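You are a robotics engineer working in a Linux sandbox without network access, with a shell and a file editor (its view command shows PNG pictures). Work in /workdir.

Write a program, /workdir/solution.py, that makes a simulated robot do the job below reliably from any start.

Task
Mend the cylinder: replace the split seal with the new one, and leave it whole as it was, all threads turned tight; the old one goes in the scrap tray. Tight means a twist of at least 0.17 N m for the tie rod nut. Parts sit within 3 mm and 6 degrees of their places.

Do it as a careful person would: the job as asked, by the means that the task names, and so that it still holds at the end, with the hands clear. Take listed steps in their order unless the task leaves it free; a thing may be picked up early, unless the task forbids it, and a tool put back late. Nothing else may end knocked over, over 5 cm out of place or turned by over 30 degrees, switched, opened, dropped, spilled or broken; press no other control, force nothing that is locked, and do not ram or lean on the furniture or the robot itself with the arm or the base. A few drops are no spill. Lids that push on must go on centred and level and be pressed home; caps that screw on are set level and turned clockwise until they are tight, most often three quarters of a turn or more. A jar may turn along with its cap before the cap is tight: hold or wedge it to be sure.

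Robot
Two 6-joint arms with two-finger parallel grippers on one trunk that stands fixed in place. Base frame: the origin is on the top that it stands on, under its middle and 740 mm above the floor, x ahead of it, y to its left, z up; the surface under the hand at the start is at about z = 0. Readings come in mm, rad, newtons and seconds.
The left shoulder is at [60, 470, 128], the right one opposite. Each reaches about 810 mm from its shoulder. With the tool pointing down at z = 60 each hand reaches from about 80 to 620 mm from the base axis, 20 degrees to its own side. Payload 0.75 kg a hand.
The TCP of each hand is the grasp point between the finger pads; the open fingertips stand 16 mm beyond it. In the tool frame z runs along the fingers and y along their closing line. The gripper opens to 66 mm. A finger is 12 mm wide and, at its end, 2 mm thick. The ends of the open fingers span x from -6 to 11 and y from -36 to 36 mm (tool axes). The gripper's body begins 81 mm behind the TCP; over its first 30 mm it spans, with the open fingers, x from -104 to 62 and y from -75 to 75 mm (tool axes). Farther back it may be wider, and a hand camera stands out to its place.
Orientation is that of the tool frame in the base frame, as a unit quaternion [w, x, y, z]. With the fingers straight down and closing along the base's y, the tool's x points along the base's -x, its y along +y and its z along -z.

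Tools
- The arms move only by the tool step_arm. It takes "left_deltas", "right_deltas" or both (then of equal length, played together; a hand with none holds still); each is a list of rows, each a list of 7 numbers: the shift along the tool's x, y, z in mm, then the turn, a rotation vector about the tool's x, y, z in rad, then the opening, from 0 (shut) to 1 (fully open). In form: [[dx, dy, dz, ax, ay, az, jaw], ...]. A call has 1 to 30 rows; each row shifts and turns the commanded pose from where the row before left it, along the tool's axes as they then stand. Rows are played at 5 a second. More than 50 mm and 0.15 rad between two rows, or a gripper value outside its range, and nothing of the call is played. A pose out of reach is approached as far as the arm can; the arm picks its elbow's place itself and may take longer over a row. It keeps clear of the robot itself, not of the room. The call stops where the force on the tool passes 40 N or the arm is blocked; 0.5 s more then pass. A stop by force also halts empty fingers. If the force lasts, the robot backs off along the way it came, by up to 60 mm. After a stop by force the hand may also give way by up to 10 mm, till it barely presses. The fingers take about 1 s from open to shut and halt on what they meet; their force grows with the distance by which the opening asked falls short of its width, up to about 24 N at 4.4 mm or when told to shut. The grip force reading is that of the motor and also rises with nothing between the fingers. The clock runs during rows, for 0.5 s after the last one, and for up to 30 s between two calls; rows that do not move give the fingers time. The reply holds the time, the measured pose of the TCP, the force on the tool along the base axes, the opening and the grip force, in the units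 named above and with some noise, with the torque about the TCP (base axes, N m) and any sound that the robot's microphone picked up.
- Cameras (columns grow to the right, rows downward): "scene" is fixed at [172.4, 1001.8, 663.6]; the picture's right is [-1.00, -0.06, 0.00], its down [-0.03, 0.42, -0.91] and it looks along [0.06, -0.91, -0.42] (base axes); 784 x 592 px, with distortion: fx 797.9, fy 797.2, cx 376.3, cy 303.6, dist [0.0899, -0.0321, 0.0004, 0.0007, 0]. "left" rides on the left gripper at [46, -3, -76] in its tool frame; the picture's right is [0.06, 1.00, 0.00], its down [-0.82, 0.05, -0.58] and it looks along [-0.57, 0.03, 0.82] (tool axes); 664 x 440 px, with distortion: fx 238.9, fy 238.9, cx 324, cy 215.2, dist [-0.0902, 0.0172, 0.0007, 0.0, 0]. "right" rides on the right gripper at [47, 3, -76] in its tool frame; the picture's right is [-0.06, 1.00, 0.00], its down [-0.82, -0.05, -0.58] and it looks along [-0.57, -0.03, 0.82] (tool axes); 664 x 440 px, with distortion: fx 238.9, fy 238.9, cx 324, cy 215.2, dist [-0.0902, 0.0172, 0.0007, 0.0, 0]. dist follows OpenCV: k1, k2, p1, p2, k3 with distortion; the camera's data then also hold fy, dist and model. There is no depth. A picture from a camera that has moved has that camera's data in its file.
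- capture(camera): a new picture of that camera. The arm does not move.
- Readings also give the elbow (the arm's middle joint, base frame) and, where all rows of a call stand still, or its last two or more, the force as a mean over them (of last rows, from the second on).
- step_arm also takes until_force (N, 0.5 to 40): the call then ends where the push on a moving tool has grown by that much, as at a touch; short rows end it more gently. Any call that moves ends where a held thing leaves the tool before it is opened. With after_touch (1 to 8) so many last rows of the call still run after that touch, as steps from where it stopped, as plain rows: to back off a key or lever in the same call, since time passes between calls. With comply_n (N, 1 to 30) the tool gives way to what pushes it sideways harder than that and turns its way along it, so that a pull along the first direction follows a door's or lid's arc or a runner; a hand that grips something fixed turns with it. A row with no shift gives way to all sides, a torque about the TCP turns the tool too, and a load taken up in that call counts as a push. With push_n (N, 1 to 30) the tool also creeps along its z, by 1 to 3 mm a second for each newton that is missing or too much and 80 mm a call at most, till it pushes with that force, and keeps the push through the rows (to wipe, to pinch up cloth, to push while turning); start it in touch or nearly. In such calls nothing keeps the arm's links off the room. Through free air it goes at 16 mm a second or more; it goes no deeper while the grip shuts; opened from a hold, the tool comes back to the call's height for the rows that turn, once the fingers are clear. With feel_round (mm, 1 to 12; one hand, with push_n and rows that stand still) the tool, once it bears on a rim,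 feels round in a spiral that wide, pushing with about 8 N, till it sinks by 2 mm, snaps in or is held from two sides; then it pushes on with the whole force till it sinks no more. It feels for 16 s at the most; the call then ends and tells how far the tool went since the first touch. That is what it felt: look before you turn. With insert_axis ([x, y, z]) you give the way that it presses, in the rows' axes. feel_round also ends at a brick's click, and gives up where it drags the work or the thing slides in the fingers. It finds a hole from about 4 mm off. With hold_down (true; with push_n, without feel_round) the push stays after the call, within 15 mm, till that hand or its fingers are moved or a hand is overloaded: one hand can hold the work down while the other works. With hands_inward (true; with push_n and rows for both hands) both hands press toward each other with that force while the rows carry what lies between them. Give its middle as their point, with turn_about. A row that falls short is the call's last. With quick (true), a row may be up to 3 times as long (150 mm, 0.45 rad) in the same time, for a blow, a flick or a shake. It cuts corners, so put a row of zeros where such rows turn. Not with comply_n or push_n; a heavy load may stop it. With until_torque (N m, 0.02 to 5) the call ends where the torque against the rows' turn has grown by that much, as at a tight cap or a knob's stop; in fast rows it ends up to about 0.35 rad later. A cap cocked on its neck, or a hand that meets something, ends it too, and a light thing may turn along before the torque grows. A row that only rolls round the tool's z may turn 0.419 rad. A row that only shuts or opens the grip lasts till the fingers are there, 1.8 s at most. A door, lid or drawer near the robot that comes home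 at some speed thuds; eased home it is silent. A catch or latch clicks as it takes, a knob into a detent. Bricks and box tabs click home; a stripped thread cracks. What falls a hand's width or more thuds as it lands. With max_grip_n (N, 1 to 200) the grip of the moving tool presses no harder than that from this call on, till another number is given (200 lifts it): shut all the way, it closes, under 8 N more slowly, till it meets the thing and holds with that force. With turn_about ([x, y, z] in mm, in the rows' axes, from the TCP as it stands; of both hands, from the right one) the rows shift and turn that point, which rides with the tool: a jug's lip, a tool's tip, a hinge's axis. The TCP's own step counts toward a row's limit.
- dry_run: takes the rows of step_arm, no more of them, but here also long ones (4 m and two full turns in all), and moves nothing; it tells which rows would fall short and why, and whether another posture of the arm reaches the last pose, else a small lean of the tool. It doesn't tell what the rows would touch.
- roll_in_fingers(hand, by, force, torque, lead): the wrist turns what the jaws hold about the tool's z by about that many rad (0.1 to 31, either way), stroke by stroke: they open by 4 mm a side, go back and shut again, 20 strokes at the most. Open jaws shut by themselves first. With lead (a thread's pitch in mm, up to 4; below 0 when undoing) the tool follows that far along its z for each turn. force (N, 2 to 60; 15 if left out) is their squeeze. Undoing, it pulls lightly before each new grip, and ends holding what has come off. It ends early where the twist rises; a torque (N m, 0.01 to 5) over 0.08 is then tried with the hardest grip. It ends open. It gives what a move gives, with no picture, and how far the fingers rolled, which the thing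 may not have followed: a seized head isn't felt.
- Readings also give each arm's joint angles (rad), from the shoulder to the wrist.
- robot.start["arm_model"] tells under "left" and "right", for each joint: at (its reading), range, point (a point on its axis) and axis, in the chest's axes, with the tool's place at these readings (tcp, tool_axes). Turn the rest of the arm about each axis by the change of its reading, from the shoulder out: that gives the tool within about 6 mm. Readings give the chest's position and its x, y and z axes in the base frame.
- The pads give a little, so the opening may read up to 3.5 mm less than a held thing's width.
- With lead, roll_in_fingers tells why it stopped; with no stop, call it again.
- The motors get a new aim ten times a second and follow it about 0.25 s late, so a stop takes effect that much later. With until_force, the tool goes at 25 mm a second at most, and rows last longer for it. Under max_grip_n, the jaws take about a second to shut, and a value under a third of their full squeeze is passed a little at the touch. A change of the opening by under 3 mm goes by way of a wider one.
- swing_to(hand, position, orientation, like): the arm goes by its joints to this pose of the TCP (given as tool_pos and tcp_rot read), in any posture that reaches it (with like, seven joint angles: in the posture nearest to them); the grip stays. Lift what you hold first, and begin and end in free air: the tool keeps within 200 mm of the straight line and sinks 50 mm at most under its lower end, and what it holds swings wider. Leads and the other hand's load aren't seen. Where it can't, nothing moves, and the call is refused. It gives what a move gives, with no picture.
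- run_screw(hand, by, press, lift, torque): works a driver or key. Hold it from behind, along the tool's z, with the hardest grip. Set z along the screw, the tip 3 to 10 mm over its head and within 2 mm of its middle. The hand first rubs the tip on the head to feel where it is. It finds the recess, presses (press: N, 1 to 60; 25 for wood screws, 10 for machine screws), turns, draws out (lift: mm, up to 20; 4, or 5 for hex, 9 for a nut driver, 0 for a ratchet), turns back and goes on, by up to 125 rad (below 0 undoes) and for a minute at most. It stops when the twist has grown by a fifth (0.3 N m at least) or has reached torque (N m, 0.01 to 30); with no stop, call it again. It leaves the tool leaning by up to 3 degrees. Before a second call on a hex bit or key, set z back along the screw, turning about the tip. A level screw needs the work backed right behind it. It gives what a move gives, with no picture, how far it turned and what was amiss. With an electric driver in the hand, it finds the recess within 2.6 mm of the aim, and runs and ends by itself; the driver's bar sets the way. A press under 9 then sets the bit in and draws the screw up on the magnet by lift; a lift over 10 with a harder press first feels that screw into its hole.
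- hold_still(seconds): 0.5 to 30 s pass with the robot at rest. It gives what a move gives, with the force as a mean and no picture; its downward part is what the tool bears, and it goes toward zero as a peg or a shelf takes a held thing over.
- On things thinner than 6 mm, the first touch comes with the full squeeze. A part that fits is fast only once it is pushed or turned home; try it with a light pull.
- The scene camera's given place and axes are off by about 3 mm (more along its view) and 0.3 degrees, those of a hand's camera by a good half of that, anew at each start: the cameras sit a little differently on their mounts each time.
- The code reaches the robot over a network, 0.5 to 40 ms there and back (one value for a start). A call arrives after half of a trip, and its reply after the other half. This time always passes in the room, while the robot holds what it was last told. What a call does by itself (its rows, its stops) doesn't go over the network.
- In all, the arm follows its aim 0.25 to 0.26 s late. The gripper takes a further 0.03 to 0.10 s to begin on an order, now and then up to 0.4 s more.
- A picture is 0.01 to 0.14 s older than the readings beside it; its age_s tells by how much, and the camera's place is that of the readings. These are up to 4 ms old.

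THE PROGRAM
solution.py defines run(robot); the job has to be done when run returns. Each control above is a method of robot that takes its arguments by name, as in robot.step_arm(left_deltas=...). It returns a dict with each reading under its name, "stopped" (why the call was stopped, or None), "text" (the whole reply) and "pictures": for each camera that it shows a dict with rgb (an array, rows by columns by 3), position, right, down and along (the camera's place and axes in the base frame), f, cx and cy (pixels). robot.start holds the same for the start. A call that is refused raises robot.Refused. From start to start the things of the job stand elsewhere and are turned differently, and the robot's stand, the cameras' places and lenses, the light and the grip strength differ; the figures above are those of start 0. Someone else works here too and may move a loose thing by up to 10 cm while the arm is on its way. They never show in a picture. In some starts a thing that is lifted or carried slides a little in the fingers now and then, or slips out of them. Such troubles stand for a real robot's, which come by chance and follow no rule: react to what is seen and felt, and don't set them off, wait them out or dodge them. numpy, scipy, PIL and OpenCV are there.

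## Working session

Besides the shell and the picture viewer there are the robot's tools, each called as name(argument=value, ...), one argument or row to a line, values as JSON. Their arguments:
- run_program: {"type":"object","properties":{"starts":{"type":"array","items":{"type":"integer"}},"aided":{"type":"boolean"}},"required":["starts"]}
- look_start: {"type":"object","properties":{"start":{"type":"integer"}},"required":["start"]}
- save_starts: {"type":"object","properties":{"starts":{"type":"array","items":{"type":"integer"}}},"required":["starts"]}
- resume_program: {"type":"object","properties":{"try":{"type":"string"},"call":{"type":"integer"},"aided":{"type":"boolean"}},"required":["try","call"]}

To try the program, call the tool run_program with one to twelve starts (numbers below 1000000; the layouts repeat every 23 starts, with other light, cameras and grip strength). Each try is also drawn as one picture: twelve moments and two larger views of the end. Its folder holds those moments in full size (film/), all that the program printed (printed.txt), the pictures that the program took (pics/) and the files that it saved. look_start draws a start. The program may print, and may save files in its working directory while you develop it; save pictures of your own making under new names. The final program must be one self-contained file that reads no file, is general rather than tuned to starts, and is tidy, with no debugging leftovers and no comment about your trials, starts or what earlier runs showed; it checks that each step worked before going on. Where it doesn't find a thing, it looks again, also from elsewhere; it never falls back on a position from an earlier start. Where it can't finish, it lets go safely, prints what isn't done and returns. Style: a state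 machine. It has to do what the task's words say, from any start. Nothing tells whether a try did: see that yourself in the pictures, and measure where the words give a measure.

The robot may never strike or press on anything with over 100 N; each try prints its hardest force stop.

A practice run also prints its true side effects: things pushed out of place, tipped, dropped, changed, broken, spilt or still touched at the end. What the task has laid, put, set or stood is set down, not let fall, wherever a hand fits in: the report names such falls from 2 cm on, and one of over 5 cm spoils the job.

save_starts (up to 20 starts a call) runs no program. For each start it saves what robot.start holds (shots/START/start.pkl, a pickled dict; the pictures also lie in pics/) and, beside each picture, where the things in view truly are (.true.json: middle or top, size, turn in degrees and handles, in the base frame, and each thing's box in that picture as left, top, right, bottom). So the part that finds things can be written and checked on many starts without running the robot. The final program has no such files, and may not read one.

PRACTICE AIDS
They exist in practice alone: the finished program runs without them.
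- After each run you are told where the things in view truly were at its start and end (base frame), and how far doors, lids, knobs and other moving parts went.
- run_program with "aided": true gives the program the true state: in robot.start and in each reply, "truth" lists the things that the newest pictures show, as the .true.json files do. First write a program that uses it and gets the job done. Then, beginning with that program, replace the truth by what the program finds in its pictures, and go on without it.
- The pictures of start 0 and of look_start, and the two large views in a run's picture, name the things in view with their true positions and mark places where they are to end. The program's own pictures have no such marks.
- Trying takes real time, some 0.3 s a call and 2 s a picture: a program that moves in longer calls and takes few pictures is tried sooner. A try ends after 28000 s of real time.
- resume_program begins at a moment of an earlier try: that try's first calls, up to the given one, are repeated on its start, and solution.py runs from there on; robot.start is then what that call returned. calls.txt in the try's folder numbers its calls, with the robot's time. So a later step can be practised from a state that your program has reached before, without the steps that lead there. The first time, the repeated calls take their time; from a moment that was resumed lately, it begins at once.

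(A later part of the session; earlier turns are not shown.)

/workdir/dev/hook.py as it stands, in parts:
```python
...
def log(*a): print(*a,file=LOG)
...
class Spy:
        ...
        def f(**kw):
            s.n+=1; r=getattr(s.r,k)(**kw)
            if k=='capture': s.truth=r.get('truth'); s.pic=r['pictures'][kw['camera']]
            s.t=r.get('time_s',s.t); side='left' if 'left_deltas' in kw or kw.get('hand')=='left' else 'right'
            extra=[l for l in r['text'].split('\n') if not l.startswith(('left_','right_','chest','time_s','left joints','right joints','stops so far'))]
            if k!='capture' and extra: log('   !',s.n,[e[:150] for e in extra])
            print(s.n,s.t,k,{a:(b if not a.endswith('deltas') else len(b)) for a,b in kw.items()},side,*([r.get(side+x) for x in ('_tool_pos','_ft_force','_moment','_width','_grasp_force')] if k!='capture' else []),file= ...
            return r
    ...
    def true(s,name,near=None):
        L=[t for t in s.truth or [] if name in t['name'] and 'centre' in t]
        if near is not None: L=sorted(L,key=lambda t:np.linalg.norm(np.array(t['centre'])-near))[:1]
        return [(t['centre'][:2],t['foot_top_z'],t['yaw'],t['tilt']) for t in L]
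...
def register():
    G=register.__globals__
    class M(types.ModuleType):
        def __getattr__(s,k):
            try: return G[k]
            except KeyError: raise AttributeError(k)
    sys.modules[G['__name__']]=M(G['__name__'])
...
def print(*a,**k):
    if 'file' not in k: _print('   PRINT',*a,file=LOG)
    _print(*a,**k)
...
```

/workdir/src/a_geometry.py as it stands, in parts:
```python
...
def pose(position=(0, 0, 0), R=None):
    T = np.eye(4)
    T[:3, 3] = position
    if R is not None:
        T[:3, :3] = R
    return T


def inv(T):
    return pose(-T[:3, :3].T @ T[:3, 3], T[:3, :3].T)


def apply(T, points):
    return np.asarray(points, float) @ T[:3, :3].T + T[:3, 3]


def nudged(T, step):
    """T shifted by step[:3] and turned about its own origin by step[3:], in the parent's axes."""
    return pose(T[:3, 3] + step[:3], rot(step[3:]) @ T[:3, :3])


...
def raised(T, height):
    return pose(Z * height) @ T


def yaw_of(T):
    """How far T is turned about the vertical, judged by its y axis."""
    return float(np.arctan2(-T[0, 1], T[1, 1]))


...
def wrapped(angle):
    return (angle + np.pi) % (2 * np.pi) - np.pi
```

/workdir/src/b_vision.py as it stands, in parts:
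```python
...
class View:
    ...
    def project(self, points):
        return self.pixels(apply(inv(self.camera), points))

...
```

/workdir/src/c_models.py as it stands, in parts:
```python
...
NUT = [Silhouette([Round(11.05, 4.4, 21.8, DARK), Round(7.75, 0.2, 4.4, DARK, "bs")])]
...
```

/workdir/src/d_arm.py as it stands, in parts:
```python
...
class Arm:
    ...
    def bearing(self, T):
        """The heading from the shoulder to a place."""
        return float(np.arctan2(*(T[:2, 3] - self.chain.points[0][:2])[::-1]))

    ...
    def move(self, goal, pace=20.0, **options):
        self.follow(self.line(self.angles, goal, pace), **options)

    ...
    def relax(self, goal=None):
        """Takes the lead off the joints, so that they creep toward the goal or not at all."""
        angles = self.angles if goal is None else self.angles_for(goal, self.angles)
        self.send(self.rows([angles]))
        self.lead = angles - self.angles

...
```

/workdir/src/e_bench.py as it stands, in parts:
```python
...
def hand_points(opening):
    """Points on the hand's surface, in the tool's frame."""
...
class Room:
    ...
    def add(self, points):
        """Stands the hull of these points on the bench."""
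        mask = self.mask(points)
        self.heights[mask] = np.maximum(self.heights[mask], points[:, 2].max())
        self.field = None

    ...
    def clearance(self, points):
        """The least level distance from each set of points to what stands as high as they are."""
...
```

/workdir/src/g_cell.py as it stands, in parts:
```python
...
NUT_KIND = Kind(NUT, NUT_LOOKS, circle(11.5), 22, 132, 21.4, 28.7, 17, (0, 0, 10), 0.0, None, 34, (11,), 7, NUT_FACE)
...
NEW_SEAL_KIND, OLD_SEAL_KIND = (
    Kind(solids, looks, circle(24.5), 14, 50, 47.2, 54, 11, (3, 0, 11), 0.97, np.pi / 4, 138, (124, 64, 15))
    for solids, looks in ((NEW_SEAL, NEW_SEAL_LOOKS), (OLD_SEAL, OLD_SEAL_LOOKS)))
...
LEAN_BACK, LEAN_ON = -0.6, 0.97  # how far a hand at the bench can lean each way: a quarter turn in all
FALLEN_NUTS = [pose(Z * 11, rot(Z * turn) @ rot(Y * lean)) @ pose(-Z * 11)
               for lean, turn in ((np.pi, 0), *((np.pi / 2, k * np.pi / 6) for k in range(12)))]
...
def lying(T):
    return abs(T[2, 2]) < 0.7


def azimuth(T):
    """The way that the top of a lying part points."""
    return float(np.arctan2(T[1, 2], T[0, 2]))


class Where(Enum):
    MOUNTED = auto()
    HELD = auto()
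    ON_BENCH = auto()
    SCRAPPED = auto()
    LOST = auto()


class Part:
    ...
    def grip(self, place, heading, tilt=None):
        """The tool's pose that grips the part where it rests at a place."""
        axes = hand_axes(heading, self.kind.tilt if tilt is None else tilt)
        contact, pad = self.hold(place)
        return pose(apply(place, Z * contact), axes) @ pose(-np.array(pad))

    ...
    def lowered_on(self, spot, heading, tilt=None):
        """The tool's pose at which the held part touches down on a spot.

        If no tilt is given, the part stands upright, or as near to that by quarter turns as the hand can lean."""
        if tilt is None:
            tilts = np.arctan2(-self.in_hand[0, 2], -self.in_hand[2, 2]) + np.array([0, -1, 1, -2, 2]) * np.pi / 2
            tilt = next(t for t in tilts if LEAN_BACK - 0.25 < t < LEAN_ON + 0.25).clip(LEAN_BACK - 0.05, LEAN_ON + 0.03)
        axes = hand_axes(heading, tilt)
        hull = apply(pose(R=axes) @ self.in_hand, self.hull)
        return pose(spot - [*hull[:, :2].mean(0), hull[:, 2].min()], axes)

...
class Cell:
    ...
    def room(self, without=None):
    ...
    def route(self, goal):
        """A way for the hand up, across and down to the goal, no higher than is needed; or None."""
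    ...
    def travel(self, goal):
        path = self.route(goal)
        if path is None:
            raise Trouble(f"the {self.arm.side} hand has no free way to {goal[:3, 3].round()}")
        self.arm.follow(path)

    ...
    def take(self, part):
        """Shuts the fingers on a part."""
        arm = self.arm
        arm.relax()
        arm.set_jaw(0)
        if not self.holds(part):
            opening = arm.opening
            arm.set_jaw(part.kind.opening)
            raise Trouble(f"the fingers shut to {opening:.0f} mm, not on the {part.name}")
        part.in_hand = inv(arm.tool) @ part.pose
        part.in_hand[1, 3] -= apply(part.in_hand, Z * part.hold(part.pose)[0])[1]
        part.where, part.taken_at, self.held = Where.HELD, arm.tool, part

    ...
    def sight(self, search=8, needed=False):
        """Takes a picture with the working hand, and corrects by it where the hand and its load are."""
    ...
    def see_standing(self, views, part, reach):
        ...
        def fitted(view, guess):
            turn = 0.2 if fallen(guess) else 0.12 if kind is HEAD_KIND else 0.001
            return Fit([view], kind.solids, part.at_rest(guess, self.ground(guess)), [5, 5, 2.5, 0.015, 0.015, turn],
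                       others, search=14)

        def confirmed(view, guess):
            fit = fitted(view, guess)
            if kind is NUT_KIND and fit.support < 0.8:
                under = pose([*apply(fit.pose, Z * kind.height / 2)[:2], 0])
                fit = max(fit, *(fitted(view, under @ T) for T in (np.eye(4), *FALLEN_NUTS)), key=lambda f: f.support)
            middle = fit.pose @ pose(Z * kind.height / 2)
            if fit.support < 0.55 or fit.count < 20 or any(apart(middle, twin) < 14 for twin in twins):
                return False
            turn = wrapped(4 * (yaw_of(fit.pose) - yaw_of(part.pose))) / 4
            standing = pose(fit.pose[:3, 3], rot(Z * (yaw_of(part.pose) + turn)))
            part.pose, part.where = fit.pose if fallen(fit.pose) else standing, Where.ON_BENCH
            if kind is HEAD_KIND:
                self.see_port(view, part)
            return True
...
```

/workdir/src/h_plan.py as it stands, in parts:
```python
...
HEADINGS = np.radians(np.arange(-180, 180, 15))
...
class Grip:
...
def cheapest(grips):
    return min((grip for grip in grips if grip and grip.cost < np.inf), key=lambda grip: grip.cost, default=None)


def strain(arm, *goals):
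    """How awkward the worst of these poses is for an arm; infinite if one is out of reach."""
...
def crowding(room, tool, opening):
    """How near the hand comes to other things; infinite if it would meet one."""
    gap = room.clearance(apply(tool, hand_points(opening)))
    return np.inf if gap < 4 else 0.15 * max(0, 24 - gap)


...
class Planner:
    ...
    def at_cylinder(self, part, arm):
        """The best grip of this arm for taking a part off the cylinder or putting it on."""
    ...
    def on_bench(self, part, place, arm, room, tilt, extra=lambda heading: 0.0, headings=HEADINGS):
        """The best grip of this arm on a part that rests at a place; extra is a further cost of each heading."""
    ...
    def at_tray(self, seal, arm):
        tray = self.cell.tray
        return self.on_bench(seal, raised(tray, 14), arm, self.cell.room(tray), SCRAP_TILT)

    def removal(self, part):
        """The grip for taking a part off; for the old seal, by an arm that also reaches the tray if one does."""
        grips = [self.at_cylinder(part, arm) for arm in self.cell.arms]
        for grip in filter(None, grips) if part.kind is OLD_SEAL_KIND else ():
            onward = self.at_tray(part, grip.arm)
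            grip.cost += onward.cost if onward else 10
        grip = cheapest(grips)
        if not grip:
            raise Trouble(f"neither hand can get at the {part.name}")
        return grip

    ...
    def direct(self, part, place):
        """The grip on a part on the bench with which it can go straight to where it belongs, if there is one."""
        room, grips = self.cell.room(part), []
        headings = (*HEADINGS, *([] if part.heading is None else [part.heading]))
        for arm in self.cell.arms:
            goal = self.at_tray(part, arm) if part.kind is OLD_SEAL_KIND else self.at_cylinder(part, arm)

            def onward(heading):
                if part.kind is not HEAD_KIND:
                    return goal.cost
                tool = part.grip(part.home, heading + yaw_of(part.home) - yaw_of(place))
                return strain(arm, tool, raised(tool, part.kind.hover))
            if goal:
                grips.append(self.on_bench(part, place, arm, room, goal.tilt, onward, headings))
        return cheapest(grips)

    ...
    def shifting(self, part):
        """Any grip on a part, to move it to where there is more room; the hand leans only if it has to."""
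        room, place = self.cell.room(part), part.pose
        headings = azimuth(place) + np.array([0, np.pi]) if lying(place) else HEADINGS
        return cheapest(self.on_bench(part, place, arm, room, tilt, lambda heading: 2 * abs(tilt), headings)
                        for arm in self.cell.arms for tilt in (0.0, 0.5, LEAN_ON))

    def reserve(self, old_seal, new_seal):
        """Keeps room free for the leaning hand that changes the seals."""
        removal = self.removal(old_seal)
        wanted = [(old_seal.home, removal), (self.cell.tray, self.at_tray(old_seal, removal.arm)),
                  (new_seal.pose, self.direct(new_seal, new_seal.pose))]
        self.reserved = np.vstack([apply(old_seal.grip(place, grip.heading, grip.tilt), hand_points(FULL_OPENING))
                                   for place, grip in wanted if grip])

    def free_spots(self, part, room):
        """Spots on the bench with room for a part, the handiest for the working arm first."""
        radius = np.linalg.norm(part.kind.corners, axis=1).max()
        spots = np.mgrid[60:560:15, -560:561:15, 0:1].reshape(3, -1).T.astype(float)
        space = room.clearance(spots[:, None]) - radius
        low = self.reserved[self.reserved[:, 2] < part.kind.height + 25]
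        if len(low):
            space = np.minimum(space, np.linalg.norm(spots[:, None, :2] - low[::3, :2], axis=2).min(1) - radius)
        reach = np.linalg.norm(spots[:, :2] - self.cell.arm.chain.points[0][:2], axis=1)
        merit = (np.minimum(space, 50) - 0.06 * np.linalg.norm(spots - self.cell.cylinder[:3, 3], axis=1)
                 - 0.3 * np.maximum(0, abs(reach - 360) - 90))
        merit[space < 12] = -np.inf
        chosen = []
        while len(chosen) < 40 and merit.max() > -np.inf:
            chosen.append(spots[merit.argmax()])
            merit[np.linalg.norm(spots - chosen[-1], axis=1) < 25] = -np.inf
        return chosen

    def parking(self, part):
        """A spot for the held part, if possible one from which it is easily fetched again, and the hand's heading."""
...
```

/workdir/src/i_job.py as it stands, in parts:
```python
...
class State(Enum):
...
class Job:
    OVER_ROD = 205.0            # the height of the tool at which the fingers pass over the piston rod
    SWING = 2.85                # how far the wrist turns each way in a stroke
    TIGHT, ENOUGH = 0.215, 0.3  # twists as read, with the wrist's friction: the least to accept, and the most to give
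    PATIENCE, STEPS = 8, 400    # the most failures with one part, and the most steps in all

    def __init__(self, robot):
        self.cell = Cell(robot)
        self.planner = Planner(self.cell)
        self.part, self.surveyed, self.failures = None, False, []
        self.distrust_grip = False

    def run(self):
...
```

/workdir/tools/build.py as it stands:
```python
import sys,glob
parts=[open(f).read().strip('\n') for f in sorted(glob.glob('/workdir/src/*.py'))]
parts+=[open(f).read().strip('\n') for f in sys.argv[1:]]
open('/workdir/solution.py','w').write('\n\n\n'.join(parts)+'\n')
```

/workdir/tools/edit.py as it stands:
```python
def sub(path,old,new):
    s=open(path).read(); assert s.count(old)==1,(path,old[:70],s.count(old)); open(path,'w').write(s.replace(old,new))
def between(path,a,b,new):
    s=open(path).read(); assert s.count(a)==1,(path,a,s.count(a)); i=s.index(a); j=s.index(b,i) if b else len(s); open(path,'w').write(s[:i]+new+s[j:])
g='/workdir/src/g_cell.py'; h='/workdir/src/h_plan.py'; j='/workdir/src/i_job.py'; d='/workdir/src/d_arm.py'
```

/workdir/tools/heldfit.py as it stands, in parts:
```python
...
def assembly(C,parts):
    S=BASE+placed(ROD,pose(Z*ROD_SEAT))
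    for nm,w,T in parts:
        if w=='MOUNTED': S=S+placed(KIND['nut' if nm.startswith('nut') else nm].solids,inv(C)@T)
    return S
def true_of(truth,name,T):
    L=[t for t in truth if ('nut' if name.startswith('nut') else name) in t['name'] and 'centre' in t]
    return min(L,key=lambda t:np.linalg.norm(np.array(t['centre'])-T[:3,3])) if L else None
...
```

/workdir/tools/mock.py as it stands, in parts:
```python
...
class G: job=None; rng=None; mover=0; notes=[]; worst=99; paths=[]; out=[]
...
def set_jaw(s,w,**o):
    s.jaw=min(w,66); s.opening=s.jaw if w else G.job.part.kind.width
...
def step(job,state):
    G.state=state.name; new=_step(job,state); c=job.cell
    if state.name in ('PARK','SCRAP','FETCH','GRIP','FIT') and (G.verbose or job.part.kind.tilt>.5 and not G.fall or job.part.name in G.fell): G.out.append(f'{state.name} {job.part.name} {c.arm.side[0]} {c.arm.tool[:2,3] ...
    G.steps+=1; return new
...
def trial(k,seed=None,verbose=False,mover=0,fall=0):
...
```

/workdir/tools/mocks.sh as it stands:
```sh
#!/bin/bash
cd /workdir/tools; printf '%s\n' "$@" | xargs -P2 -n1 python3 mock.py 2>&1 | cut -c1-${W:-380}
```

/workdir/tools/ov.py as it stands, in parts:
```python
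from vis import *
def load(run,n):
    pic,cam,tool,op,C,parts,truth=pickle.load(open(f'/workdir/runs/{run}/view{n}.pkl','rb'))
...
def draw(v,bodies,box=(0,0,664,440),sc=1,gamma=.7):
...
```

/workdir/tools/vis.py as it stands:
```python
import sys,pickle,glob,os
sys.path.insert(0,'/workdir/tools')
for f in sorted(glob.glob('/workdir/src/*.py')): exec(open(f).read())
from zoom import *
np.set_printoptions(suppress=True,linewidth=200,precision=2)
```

```bash
cd /workdir/tools && sed -i 's/^NUT_FACE=.*//' heldfit.py && sed -i "s/'nut' if nm.startswith('nut') else nm/'nut' if 'nut' in nm else nm/; s/'nut' if name.startswith('nut') else name/'nut' if 'nut' in name else name/g" heldfit.py && sed -n 69,75p ../runs/021_start29/log.txt | cut -c1-260 && cat > t12.py <<'EOF'
from ov import *
v,tool,C,parts,truth=load('021_start29',104)
T=[p[2] for p in parts if p[0]=='first nut'][0]
print(T[:3,3],v.camera[:3,3],v.project(T[:3,3]))
cv2.imwrite('/workdir/v/a.png',draw(v,[(NUT,T)],sc=1.5))
EOF
python3 t12.py
```

```text
== PARK first nut call 96 t 223.0 cpu 104
  travel r 96 98 [ 396.5 -400.3   45.2] heading 99 q [-0.28, 0.4, 2.0, 0.95, 1.36, -2.5] miss [ 0.   0.8 -0.2]
  sight 99 r 0.80/93 0.00/0 fix [0. 0. 0. 0. 0. 0.] at [ 396.5 -399.5   45. ] load [ 395.3 -390.    24.1   98.7    2.6] slid [-0.3  0.   1.8 -0.   2.8  0.2] [([399.0, -393.0], [26.0, 48.0], 81.0, 1)]
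  move 100 z 16.0 miss [ 2.5  0.5  2.9  0.1 -0.5 -0.1] F [-11.6   2.7  10.6]
  sight 104 r 0.37/124 fix [0. 0. 0. 0. 0. 0.] at [ 399.6 -402.2   63.3]
  standing first nut False 44 49 40 42 28 35 45 37 28 36 30 28 39 37 28 45 43 40 45 26 35 45 39 25 32 30 31 39 38 0.29/86 [ 398.2 -392.4    0.    98.8    0. ] [([402.0, -395.0], [0.0, 22.0], 80.0, 0)] None
== SEARCH first nut call 104 t 242.9 cpu 113
[ 392.78 -394.77    0.  ] [ 405.76 -496.07   67.18] [319.71  52.2 ]
```

View /workdir/v/a.png

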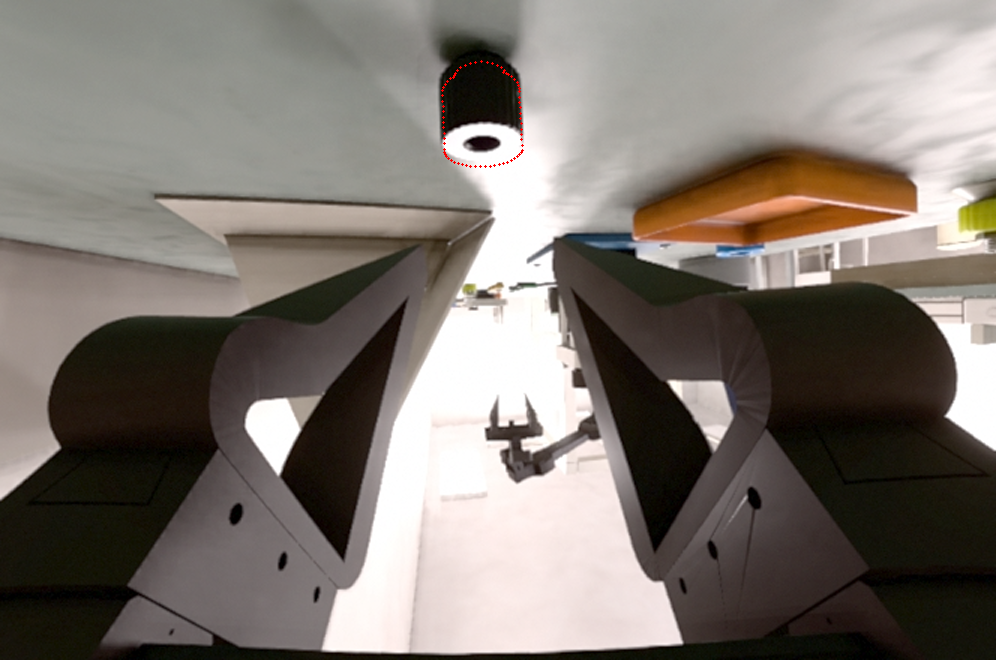

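```bash
cd /workdir/tools && python3 - <<'EOF'
from edit import *
sub(g,'''            if kind is NUT_KIND and fit.support < 0.8:
                under = pose([*apply(fit.pose, Z * kind.height / 2)[:2], 0])
                fit = max(fit, *(fitted(view, under @ T) for T in (np.eye(4), *FALLEN_NUTS)), key=lambda f: f.support)
''','''            if kind is NUT_KIND and (fit.support < 0.88 or part.where is Where.LOST):
                under = pose([*apply(fit.pose, Z * kind.height / 2)[:2], 0])
                fit = max(fit, *(fitted(view, under @ T) for T in (np.eye(4), *FALLEN_NUTS)), key=credit)
''')
sub(g,'''        def confirmed(view, guess):
''','''        def credit(fit):
            """Of stances that look alike, the one known before wins, and a nut on its top loses."""
            as_before = part.where is Where.ON_BENCH and fit.pose[:3, 2] @ part.pose[:3, 2] > 0.9
            return fit.support + (0.08 if as_before else -0.1 if fit.pose[2, 2] < -0.7 else 0)

        def confirmed(view, guess):
''')
sub(g,'''class Where(Enum):''','''def askew(T, heading):
    """How far a lying part turns when fingers with this heading shut on its sides or on its ends."""
    return wrapped(4 * (heading - azimuth(T))) / 4 if lying(T) else 0.0


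class Where(Enum):''')
sub(g,'''            tilts = np.arctan2(-self.in_hand[0, 2], -self.in_hand[2, 2]) + np.array([0, -1, 1, -2, 2]) * np.pi / 2
''','''            x, y, z = self.in_hand[:3, 2]
            tilts = np.arctan2(-x, -z) * (abs(y) < 0.7) + np.array([0, -1, 1, -2, 2]) * np.pi / 2
''')
sub(g,'''        part.in_hand = inv(arm.tool) @ part.pose
''','''        squared = nudged(part.middle, [0, 0, 0, 0, 0, askew(part.pose, yaw_of(arm.tool))])
        part.in_hand = inv(arm.tool) @ squared @ inv(part.middle) @ part.pose
''')
between(h,'''        headings = azimuth(place) + np.array([0, np.pi]) if lying(place) else HEADINGS''','''    def reserve(''','''        headings = HEADINGS + (azimuth(place) if lying(place) else 0)
        headings = [heading for heading in headings if abs(askew(place, heading)) < 0.6]
        return cheapest(self.on_bench(part, place, arm, room, tilt,
                                      lambda heading: 2 * tilt + 6 * abs(askew(place, heading)), headings)
                        for arm in self.cell.arms for tilt in (0.0, 0.5, LEAN_ON))

''')
sub(j,'PATIENCE, STEPS = 8, 400 ','PATIENCE, STEPS = 12, 400')
EOF
cat > ../dev/drops.py <<'EOF'
SCENES={26:'bio',29:'bno',27:'oin',28:'nob'}
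def drop(job):
    arm=job.cell.arm; arm.relax(); arm.set_jaw(arm.opening+9); arm.set_jaw(0)
def machine(job,state,until):
    for _ in range(60):
        if state in until or state in (State.DONE,State.FINISH,State.GIVE_UP): break
        state=job.step(state)
    return state
def invert(job,nut):
    cell=job.cell; pl=job.planner; arm=cell.arm; room=cell.room()
    spot,h=next((s,h) for s in pl.free_spots(nut,room) for h in arm.bearing(pose(s))+np.array([0,.5,-.5,1,-1]) if all(strain(arm,T,raised(T,70))+crowding(room,T,40)<2.5 for T in (nut.grip(pose(s),h,t) for t in (LEAN_BACK,0,LEAN_ON))))
    P,F,L=Planner.parking,Planner.fetching,Part.lowered_on
    Planner.parking=lambda *a:(spot,h); Planner.fetching=lambda *a:Grip(0,arm,h,LEAN_BACK)
    job.step(State.PARK)
    Part.lowered_on=lambda s,sp,hh,t=None:L(s,sp,hh,LEAN_ON)
    for _ in range(2):
        nut.where=Where.ON_BENCH; machine(job,State.FETCH,[State.LIFT]); job.step(State.LIFT); job.step(State.PARK)
    Planner.parking,Planner.fetching,Part.lowered_on=P,F,L
    for tilt,z in ((.5,60),(.5,25),(0,25),(-.3,40),(0,60)):
        cell.travel(raised(nut.grip(pose(spot),h,tilt),z)); cell.sight()
    nut.where=Where.LOST
def run(robot):
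    global R
    register(); R=Spy(robot); job=Job(R); cell=job.cell; S=int(os.getcwd().split('start')[-1]); rng=np.random.default_rng(S)
    machine(job,State.SURVEY,[State.PARK]); nut=job.part; scenes=SCENES[S]
    cell.fixtures.add(apply(job.new_seal.pose,job.new_seal.hull)); job.old_seal.where=Where.SCRAPPED; job.new_seal.where=Where.MOUNTED; job.new_seal.pose=job.new_seal.home
    for k,scene in enumerate(scenes):
        log(f'#### cycle {k} {scene} call {R.n}'); job.failures=[]
        if scene=='b':
            spot,heading=job.planner.parking(nut)
            for _ in range(30):
                T=nut.lowered_on(spot+Z*rng.uniform(30,45),heading+rng.uniform(-1.2,1.2),rng.choice([-.55,.5,.7,.9]))
                if strain(cell.arm,T)<2.5 and cell.route(T): cell.travel(T); break
        if scene=='n':
            a=rng.uniform(0,6.28); cell.travel(nut.lowered_on(cell.cylinder[:3,3]+[70*np.cos(a),70*np.sin(a),165],yaw_of(cell.arm.tool)))
        if scene=='o': cell.arm.move(pose([*rng.normal(0,2.5,2),0])@cell.arm.tool)
        if scene=='i': invert(job,nut); state=machine(job,State.CHOOSE,[State.SCREW])
        else: drop(job); state=machine(job,State.LIFT,[State.SCREW])
        log(f'#### end {k} {scene} {state.name} call {R.n} failures {len(job.failures)}',R.true('nut',nut.home[:3,3]))
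        if state is not State.SCREW: break
        if k<len(scenes)-1: job.step(State.GRIP); job.step(State.LIFT)
    else: machine(job,State.SCREW,[State.TIGHTEN])
    log('END',R.n,R.t,time.process_time())
EOF
cd /workdir && python3 tools/build.py dev/hook.py dev/drops.py && (W=600 tools/mocks.sh 26/0/0/1 29/0/0/2 27/0/0/2 31/0/0/1)
```

```text
Still running in the background as job /tmp/bash_jobs.1000/f7d8cad72070 (pid 6252).
```

```bash
cat /tmp/bash_jobs.1000/f7d8cad72070/stdout /tmp/bash_jobs.1000/f7d8cad72070/stderr; ps aux | grep mock.py | head
```

```text
agent     6259  0.0  0.0   3528  2400 ?        S    01:36   0:00 xargs -P2 -n1 python3 mock.py
agent     6385  0.0  0.0   4320  2640 ?        S    01:46   0:00 grep mock.py
```

```bash
kill 6264; sleep 2; cat /tmp/bash_jobs.1000/f7d8cad72070/stdout
```

```text
BAD 29/0 cyl [ 238. -102.] tray [ 206. -294.] seal [  69. -136.] steps 108 link 66  elbow 0.95 cpu 96
    ['Setback: neither hand can get at the nut 2.', 'Setback: neither hand can get at the nut 2.', 'Not done: nut 4 (fetch), nut 3 (fetch), nut 2 (search), nut 1 (tighten)']
    FELL nut 1 [  25. -130.   11.] lean 0.0 az 0; FETCH nut 1 r [ 330. -335.] h113 t0.0; FETCH nut 1 r [ 263. -232.] h-90 t0.0; FIT nut 1 r [266. -74.] h63 t0.0; FELL nut 2 [ -60. -108.   11.] lean 3.1 az 1; FETCH nut 2 r [  90. -215.] h112 t0.0; FETCH nut 2 r [  90. -215.] h112 t0.0; FETCH nut 2 r [ 153. -265.] h66 t0.0; FETCH nut 2 r [ 153. -265.] h66 t0.0; FETCH nut 2 r [ 153. -265.] h66 t0.0; FETCH nut 2 r [ 153. -265.] h66 t0.0; FETCH nut 2 r [ 153. -265.] h66 t0.0; FETCH nut 2 r [ 153. -265.] h66 t0.0; FETCH nut 2 r [ 153. -265.] h66 t0.0; FETCH nut 2 r [ 153. -265.] h66 t0.0; FETCH nut 
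OK  26/0 cyl [242.  -2.] tray [ 246. -294.] seal [ 75. -83.] steps 102 link 80  elbow 0.71 cpu 121
    FELL nut 1 [ 17. 139.  11.] lean 1.6 az 6; FETCH nut 1 l [240. 145.] h0 t0.0; FETCH nut 1 l [269. 138.] h6 t0.6; PARK nut 1 l [234. 145.] h-4 t1.0; FETCH nut 1 l [240. 145.] h0 t0.0; FIT nut 1 l [270.  26.] h-65 t0.0; FELL nut 2 [  56. -108.   11.] lean 0.0 az 0; FETCH nut 2 r [ 285. -155.] h26 t0.0; FETCH nut 2 r [ 297. -110.] h-60 t0.0; FIT nut 2 r [214. -30.] h71 t0.0; FELL nut 3 [ 71. 134.  11.] lean 1.6 az -51; FETCH nut 3 l [315. 145.] h-45 t0.0; FETCH nut 3 l [316. 133.] h39 t0.0; PARK nut 3 l [239. 171.] h-87 t0.0; FETCH nut 3 l [230. 175.] h-177 t0.6; PARK nut 3 l [234. 145.] h-4 
OK  31/0 cyl [ 246. -102.] tray [ 250. -394.] seal [ 106. -108.] steps 106 link 60  elbow 0.74 cpu 124
    FELL nut 1 [148. -60.  11.] lean 1.6 az 6; FETCH nut 1 r [ 375. -155.] h-12 t0.0; FETCH nut 1 r [ 396. -166.] h-84 t0.0; PARK nut 1 r [ 379. -155.] h-12 t0.0; FETCH nut 1 r [ 377. -146.] h78 t0.6; PARK nut 1 r [ 377. -341.] h109 t1.0; FETCH nut 1 r [ 375. -335.] h109 t0.0; FIT nut 1 r [274. -74.] h62 t0.0; FELL nut 2 [   6. -113.   11.] lean 0.0 az 0; FETCH nut 2 r [ 240. -260.] h-8 t0.0; FETCH nut 2 r [ 254. -220.] h105 t0.5; PARK nut 2 r [ 241. -265.] h107 t0.5; FETCH nut 2 r [ 240. -260.] h-0 t0.0; FIT nut 2 r [ 219. -130.] h65 t0.0; FELL nut 3 [  66. -156.   11.] lean 1.6 az -51; FETCH
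xargs: python3: terminated by signal 15
```

```bash
cd /workdir/tools && cat > t13.py <<'EOF'
import mock,sys,signal
from mock import *
class L(list):
    def append(s,x):
        list.append(s,x)
        if G.fell: say('%.0f'%time.process_time(),x,flush=True)
_t=Job.step
def st(job,state):
    if not isinstance(G.out,L): G.out=L()
    n=len(G.notes); r=_t(job,state)
    if len(G.notes)>n and G.fell:
        say('   ',G.notes[-1])
        if 'neither' in G.notes[-1] or 'no room' in G.notes[-1] or time.process_time()>130:
            p=job.part; room=job.cell.room(p); pl=p.pose
            for arm in job.cell.arms:
              for tilt in (0,.5,.97):
                say(arm.side,tilt,' '.join('%d:%.0f/%.1f'%(np.degrees(h),room.clearance(apply(p.grip(pl,h,tilt),hand_points(36))),strain(arm,p.grip(pl,h,tilt),raised(p.grip(pl,h,tilt),70))) for h in HEADINGS if room.clearance(apply(p.grip(pl,h,tilt),hand_points(36)))>0))
            cv2.imwrite('/workdir/v/a.png',cv2.resize(draw(job,'x',[pl[None,:3,3]]),None,fx=3,fy=3,interpolation=0)); sys.exit()
    if time.process_time()>150: sys.exit()
    return r
Job.step=st
trial(int(sys.argv[1]),0,False,0,2)
EOF
(timeout 280 python3 t13.py 27 > /tmp/o27.txt 2>&1 &  timeout 280 python3 t13.py 29 > /tmp/o29.txt 2>&1; wait); tail -n 12 /tmp/o29.txt | cut -c1-250; echo; tail -n 25 /tmp/o27.txt | cut -c1-250
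```

```text
99 FIT nut 1 r [266. -74.] h63 t0.0
101 FELL nut 2 [ -60. -108.   11.] lean 3.1 az 1
101 FETCH nut 2 r [  90. -215.] h112 t0.0
    Setback: the nut 2 is not as it was last seen.
103 FETCH nut 2 r [  90. -215.] h112 t0.0
    Setback: neither hand can get at the nut 2.
left 0 -105:4/inf
left 0.5 
left 0.97 
right 0 -105:4/2.2
right 0.5 
right 0.97 

83 FELL nut 1 [  25. -130.   11.] lean 0.0 az 0
83 FETCH nut 1 l [240. 160.] h-3 t0.0
    Setback: the nut 1 is not as it was last seen.
87 FETCH nut 1 r [ 263. -126.] h0 t0.0
170 PARK nut 1 r [ 285. -125.] h28 t0.0
```

```bash
cd /workdir/tools && python3 - <<'EOF'
from edit import *
sub(h,'''    def removal(self, part):''','''    def delivery(self, part, arm):
        """The best grip of this arm for bringing a part to where it belongs."""
        return self.at_tray(part, arm) if part.kind is OLD_SEAL_KIND else self.at_cylinder(part, arm)

    def removal(self, part):''')
sub(h,'''            goal = self.at_tray(part, arm) if part.kind is OLD_SEAL_KIND else self.at_cylinder(part, arm)
''','''            goal = self.delivery(part, arm)
''')
sub(h,'''        """Spots on the bench with room for a part, the handiest for the working arm first."""''','''        """Spots with room for a part, the handiest first: for the working arm, and for the one that fetches it."""''')
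sub(h,'''        reach = np.linalg.norm(spots[:, :2] - self.cell.arm.chain.points[0][:2], axis=1)
        merit = (np.minimum(space, 50) - 0.06 * np.linalg.norm(spots - self.cell.cylinder[:3, 3], axis=1)
                 - 0.3 * np.maximum(0, abs(reach - 360) - 90))
''','''        merit = np.minimum(space, 50) - 0.06 * np.linalg.norm(spots - self.cell.cylinder[:3, 3], axis=1)
        for arm in [self.cell.arm] if self.delivery(part, self.cell.arm) else self.cell.arms:
            reach = np.linalg.norm(spots[:, :2] - arm.chain.points[0][:2], axis=1)
            merit -= 0.3 * np.maximum(0, abs(reach - 360) - 90)
''')
EOF
sed -i 's/time.process_time()>130/time.process_time()>230/; s/time.process_time()>150/time.process_time()>250/' t13.py; (timeout 400 python3 t13.py 27 > /tmp/o27.txt 2>&1 &  timeout 400 python3 t13.py 30 > /tmp/o29.txt 2>&1; wait); tail -n 32 /tmp/o29.txt | cut -c1-150|grep -v "last seen"; echo; tail -n 35 /tmp/o27.txt | cut -c1-150 | grep -v "last seen"
```

```text
90 FELL nut 1 [  25. -130.   11.] lean 0.0 az 0
90 FETCH nut 1 r [ 120. -200.] h135 t0.0
92 FETCH nut 1 r [ 269. -235.] h-75 t0.0
95 FIT nut 1 r [272. -78.] h62 t0.0
98 FELL nut 2 [ -60. -108.   11.] lean 3.1 az 1
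98 FETCH nut 2 r [ 315. -365.] h-35 t0.0
100 FETCH nut 2 r [ 184. -215.] h90 t0.5
106 PARK nut 2 r [ 315. -367.] h80 t0.5
108 FETCH nut 2 r [ 319. -372.] h-60 t0.6
119 PARK nut 2 r [ 328. -535.] h73 t1.0
121 FETCH nut 2 r [ 333. -521.] h73 t0.6
127 PARK nut 2 r [ 330. -476.] h86 t1.0
129 FETCH nut 2 r [ 330. -470.] h86 t0.0
131 FIT nut 2 r [ 216. -134.] h65 t0.0
133 FELL nut 3 [-110.   -1.   11.] lean 1.6 az 63
133 FETCH nut 3 r [  60. -170.] h33 t0.0
133 FETCH nut 3 r [  60. -170.] h33 t0.0
    Setback: neither hand can get at the nut 3.
left 0 
left 0.5 
left 0.97 
right 0 
right 0.5 
right 0.97 

86 FELL nut 1 [  25. -130.   11.] lean 0.0 az 0
86 FETCH nut 1 l [240. 160.] h-3 t0.0
90 FETCH nut 1 r [ 263. -126.] h0 t0.0
112 PARK nut 1 r [105. 100.] h57 t0.0
115 FETCH nut 1 l [105. 100.] h57 t0.0
117 FIT nut 1 l [265.  31.] h-65 t0.0
121 FELL nut 2 [ -60. -108.   11.] lean 3.1 az 1
121 FETCH nut 2 r [ 390. -335.] h22 t0.0
123 FETCH nut 2 r [ 178. -106.] h90 t0.5
130 PARK nut 2 r [ 390. -337.] h80 t0.5
132 FETCH nut 2 r [ 397. -339.] h-30 t0.6
137 PARK nut 2 r [ 388. -330.] h-64 t1.0
138 FETCH nut 2 r [ 394. -344.] h-64 t0.6
145 PARK nut 2 r [ 387. -329.] h-64 t1.0
148 FETCH nut 2 r [ 390. -335.] h-64 t0.0
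151 FIT nut 2 r [209. -25.] h71 t0.0
155 FELL nut 3 [-110.   -1.   11.] lean 1.6 az 63
155 FETCH nut 3 l [165. 145.] h-150 t0.0
155 FETCH nut 3 l [165. 145.] h-150 t0.0
    Setback: neither hand can get at the nut 3.
left 0 
left 0.5 
left 0.97 
right 0 
right 0.5 
right 0.97 
```

```bash
cd /workdir && python3 tools/build.py dev/hook.py dev/drops.py
```

```text
(no output)
```

run_program(
  starts=[26,27,28,29],
  aided=true,
)

```text
start 26: the program ran to its end; ended at 480 s after 269 calls; force stops 0; side effects: none; picture: runs/022_start26/film.png
truly, at the start (base frame, mm): piston rod middle [243.0, 0.0, 98.0], turned -90.0 degrees; new seal middle [76.0, -81.0, 7.0], turned 63.0 degrees; cylinder barrel middle [243.0, 0.0, 74.0], turned -90.0 degrees; cylinder head middle [237.0, 0.0, 129.0], turned -90.0 degrees; tie rod nut middle [215.0, 28.0, 143.0], turned -90.0 degrees; tie rod nut middle [271.0, 28.0, 143.0], turned -90.0 degrees; tie rod nut middle [215.0, -28.0, 143.0], turned -90.0 degrees; tie rod nut middle [271.0, -28.0, 143.0], turned -90.0 degrees; scrap tray top [243.0, -290.0, 4.0], turned -90.0 degrees; scrap tray middle [243.0, -290.0, 11.0], turned -90.0 degrees; leaflet middle [537.0, 103.0, 133.0], turned -89.0 degrees; yellow-capped suction cup middle [68.0, -230.0, 22.0], turned -80.0 degrees
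truly, at the end (base frame, mm): piston rod middle [243.0, 0.0, 98.0], turned -90.0 degrees; new seal middle [76.0, -81.0, 7.0], turned 63.0 degrees; cylinder barrel middle [243.0, 0.0, 74.0], turned -90.0 degrees; cylinder head middle [237.0, 0.0, 130.0], turned -90.0 degrees; tie rod nut middle [215.0, 28.0, 143.0], turned -90.0 degrees; tie rod nut middle [271.0, 28.0, 143.0], turned 149.0 degrees; tie rod nut middle [215.0, -28.0, 143.0], turned -90.0 degrees; tie rod nut middle [271.0, -28.0, 143.0], turned -90.0 degrees; scrap tray top [243.0, -290.0, 4.0], turned -90.0 degrees; scrap tray middle [243.0, -290.0, 11.0], turned -90.0 degrees; leaflet middle [538.0, 103.0, 133.0], turned -89.0 degrees; yellow-capped suction cup middle [68.0, -230.0, 22.0], turned -80.0 degrees
Setback: the first nut has left the fingers.
Setback: the first nut has left the fingers.
Setback: the fingers shut to 15 mm, not on the first nut.

start 27: the program crashed; ended at 595 s after 311 calls; force stops 0; side effects: none; picture: runs/022_start27/film.png
truly, at the start (base frame, mm): piston rod middle [243.0, 0.0, 98.0], turned -90.0 degrees; new seal middle [311.0, -159.0, 7.0], turned 177.0 degrees; cylinder barrel middle [243.0, 0.0, 74.0], turned -90.0 degrees; cylinder head middle [237.0, 0.0, 129.0], turned -90.0 degrees; tie rod nut middle [215.0, 28.0, 143.0], turned -90.0 degrees; tie rod nut middle [271.0, 28.0, 143.0], turned -90.0 degrees; tie rod nut middle [215.0, -28.0, 143.0], turned -90.0 degrees; tie rod nut middle [271.0, -28.0, 143.0], turned -90.0 degrees; scrap tray top [180.0, -187.0, 4.0], turned 7.0 degrees; scrap tray middle [180.0, -187.0, 11.0], turned 7.0 degrees; leaflet middle [517.0, -71.0, 133.0], turned -70.0 degrees
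truly, at the end (base frame, mm): piston rod middle [243.0, 0.0, 98.0], turned -90.0 degrees; new seal middle [311.0, -159.0, 7.0], turned 177.0 degrees; cylinder barrel middle [243.0, 0.0, 74.0], turned -90.0 degrees; cylinder head middle [237.0, 0.0, 130.0], turned -90.0 degrees; tie rod nut middle [215.0, 28.0, 143.0], turned -90.0 degrees; tie rod nut middle [271.0, 28.0, 143.0], turned 133.0 degrees; tie rod nut middle [215.0, -28.0, 143.0], turned -90.0 degrees; tie rod nut middle [271.0, -28.0, 143.0], turned -90.0 degrees; scrap tray top [180.0, -187.0, 4.0], turned 7.0 degrees; leaflet middle [517.0, -71.0, 133.0], turned -70.0 degrees; scrap tray middle [180.0, -187.0, 11.0], turned 7.0 degrees
Setback: the first nut has left the fingers.
Setback: neither hand can get at the first nut.
Setback: neither hand can get at the first nut.
Setback: the first nut is not as it was last seen.
Setback: neither hand can get at the first nut.
Setback: the fingers shut to 15 mm, not on the first nut.
Traceback (most recent call last):
  File "solution.py", line 2264, in run
    if k<len(scenes)-1: job.step(State.GRIP); job.step(State.LIFT)
                                              ~~~~~~~~^^^^^^^^^^^^
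  File "solution.py", line 2141, in <lambda>
    old=getattr(cls,name); setattr(cls,name,lambda *a,**k: f(old,*a,**k))
                                                           ~^^^^^^^^^^^^
  File "solution.py", line 2151, in _
    n=len(job.failures); new=old(job,state)
                             ~~~^^^^^^^^^^^
  File "solution.py", line 1694, in step
    return getattr(self, state.name.lower())()
           ~~~~~~~~~~~~~~~~~~~~~~~~~~~~~~~~~^^
  File "solution.py", line 1883, in lift
    if cell.load_is_over_seat:
       ^^^^^^^^^^^^^^^^^^^^^^
  File "solution.py", line 1303, in load_is_over_seat
    return apart(self.load, self.held.home) < 12
                 ^^^^^^^^^
  File "solution.py", line 1295, in load
    return self.arm.tool @ self.held.in_hand
                           ^^^^^^^^^^^^^^^^^
AttributeError: 'NoneType' object has no attribute 'in_hand'

start 28: the program ran to its end; ended at 244 s after 131 calls; force stops 0; side effects: none; picture: runs/022_start28/film.png
truly, at the start (base frame, mm): piston rod middle [243.0, -100.0, 98.0], turned -90.0 degrees; new seal middle [356.0, -78.0, 7.0], turned -105.0 degrees; cylinder barrel middle [243.0, -100.0, 74.0], turned -90.0 degrees; cylinder head middle [237.0, -100.0, 129.0], turned -90.0 degrees; tie rod nut middle [215.0, -72.0, 143.0], turned -90.0 degrees; tie rod nut middle [271.0, -72.0, 143.0], turned -90.0 degrees; tie rod nut middle [215.0, -128.0, 143.0], turned -90.0 degrees; tie rod nut middle [271.0, -128.0, 143.0], turned -90.0 degrees; scrap tray top [230.0, -348.0, 4.0], turned -153.0 degrees; bellows cup middle [348.0, 445.0, 15.0], turned -90.0 degrees; bellows cup middle [348.0, 510.0, 15.0], turned -90.0 degrees; brass stem nut middle [278.0, 445.0, 7.0],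 turned -90.0 degrees; brass stem nut middle [278.0, 510.0, 7.0], turned -90.0 degrees; backing plate middle [206.0, 450.0, 16.0], turned -90.0 degrees; bellows cup middle [348.0, 380.0, 15.0], turned -90.0 degrees; brass stem nut middle [278.0, 380.0, 7.0], turned -90.0 degrees
truly, at the end (base frame, mm): piston rod middle [243.0, -100.0, 98.0], turned -90.0 degrees; new seal middle [347.0, -66.0, 7.0], turned -109.0 degrees; cylinder barrel middle [243.0, -100.0, 74.0], turned -90.0 degrees; cylinder head middle [237.0, -100.0, 130.0], turned -90.0 degrees; tie rod nut middle [215.0, -72.0, 143.0], turned -90.0 degrees; tie rod nut middle [349.0, -103.0, 11.0], turned -91.0 degrees; tie rod nut middle [215.0, -128.0, 143.0], turned -90.0 degrees; tie rod nut middle [271.0, -128.0, 143.0], turned -90.0 degrees; scrap tray top [230.0, -348.0, 4.0], turned -153.0 degrees; leaflet middle [512.0, -72.0, 133.0], turned -91.0 degrees; backing plate middle [206.0, 450.0, 16.0], turned -90.0 degrees; bellows cup middle [348.0, 445.0, 15.0], turned -90.0 degrees; bellows cup middle [348.0, 510.0, 15.0], turned -90.0 degrees; scrap tray middle [230.0, -348.0, 11.0], turned -153.0 degrees; yellow-capped suction cup middle [68.0, -330.0, 22.0], turned -80.0 degrees
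Setback: the first nut has left the fingers.
Setback: neither hand can get at the first nut.
Setback: neither hand can get at the first nut.
Setback: neither hand can get at the first nut.
Setback: neither hand can get at the first nut.
Setback: neither hand can get at the first nut.
Setback: neither hand can get at the first nut.
Setback: neither hand can get at the first nut.
Setback: neither hand can get at the first nut.
Setback: neither hand can get at the first nut.
Setback: neither hand can get at the first nut.
Setback: neither hand can get at the first nut.

start 29: the program ran to its end; ended at 537 s after 295 calls; force stops 0; side effects: none; picture: runs/022_start29/film.png
truly, at the start (base frame, mm): piston rod middle [243.0, -100.0, 98.0], turned -90.0 degrees; new seal middle [76.0, -134.0, 7.0], turned -179.0 degrees; cylinder barrel middle [243.0, -100.0, 74.0], turned -90.0 degrees; cylinder head middle [237.0, -100.0, 129.0], turned -90.0 degrees; tie rod nut middle [215.0, -72.0, 143.0], turned -90.0 degrees; tie rod nut middle [271.0, -72.0, 143.0], turned -90.0 degrees; tie rod nut middle [215.0, -128.0, 143.0], turned -90.0 degrees; tie rod nut middle [271.0, -128.0, 143.0], turned -90.0 degrees; scrap tray top [209.0, -294.0, 4.0], turned 169.0 degrees; bellows cup middle [348.0, 445.0, 15.0], turned -90.0 degrees; bellows cup middle [348.0, 510.0, 15.0], turned -90.0 degrees; bellows cup middle [348.0, 380.0, 15.0], turned -90.0 degrees; brass stem nut middle [278.0, 445.0, 7.0], turned -90.0 degrees; brass stem nut middle [278.0, 510.0, 7.0], turned -90.0 degrees; scrap tray middle [209.0, -294.0, 11.0], turned 169.0 degrees; brass stem nut middle [278.0, 380.0, 7.0], turned -90.0 degrees
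truly, at the end (base frame, mm): piston rod middle [243.0, -100.0, 98.0], turned -90.0 degrees; new seal middle [76.0, -134.0, 7.0], turned -179.0 degrees; cylinder barrel middle [243.0, -100.0, 74.0], turned -90.0 degrees; cylinder head middle [237.0, -100.0, 129.0], turned -90.0 degrees; tie rod nut middle [215.0, -72.0, 143.0], turned -90.0 degrees; tie rod nut middle [271.0, -72.0, 143.0], turned 177.0 degrees; tie rod nut middle [215.0, -128.0, 143.0], turned -90.0 degrees; tie rod nut middle [271.0, -128.0, 143.0], turned -90.0 degrees; scrap tray top [209.0, -294.0, 4.0], turned 169.0 degrees; leaflet middle [526.0, -75.0, 133.0], turned -106.0 degrees; backing plate middle [206.0, 450.0, 16.0], turned -90.0 degrees; brass stem nut middle [278.0, 380.0, 7.0], turned -90.0 degrees; brass stem nut middle [278.0, 445.0, 7.0], turned -90.0 degrees; scrap tray middle [209.0, -294.0, 11.0], turned 169.0 degrees; bellows cup middle [348.0, 380.0, 15.0], turned -90.0 degrees; plate rest middle [206.0, 450.0, 6.0], turned -90.0 degrees
Setback: the first nut has left the fingers.
Setback: the first nut has left the fingers.
Setback: the first nut has left the fingers.
Setback: stopped in row 7 (right hand): the held thing left the tool; the commanded pose is now the measured one.
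Setback: the first nut has left the fingers.
```

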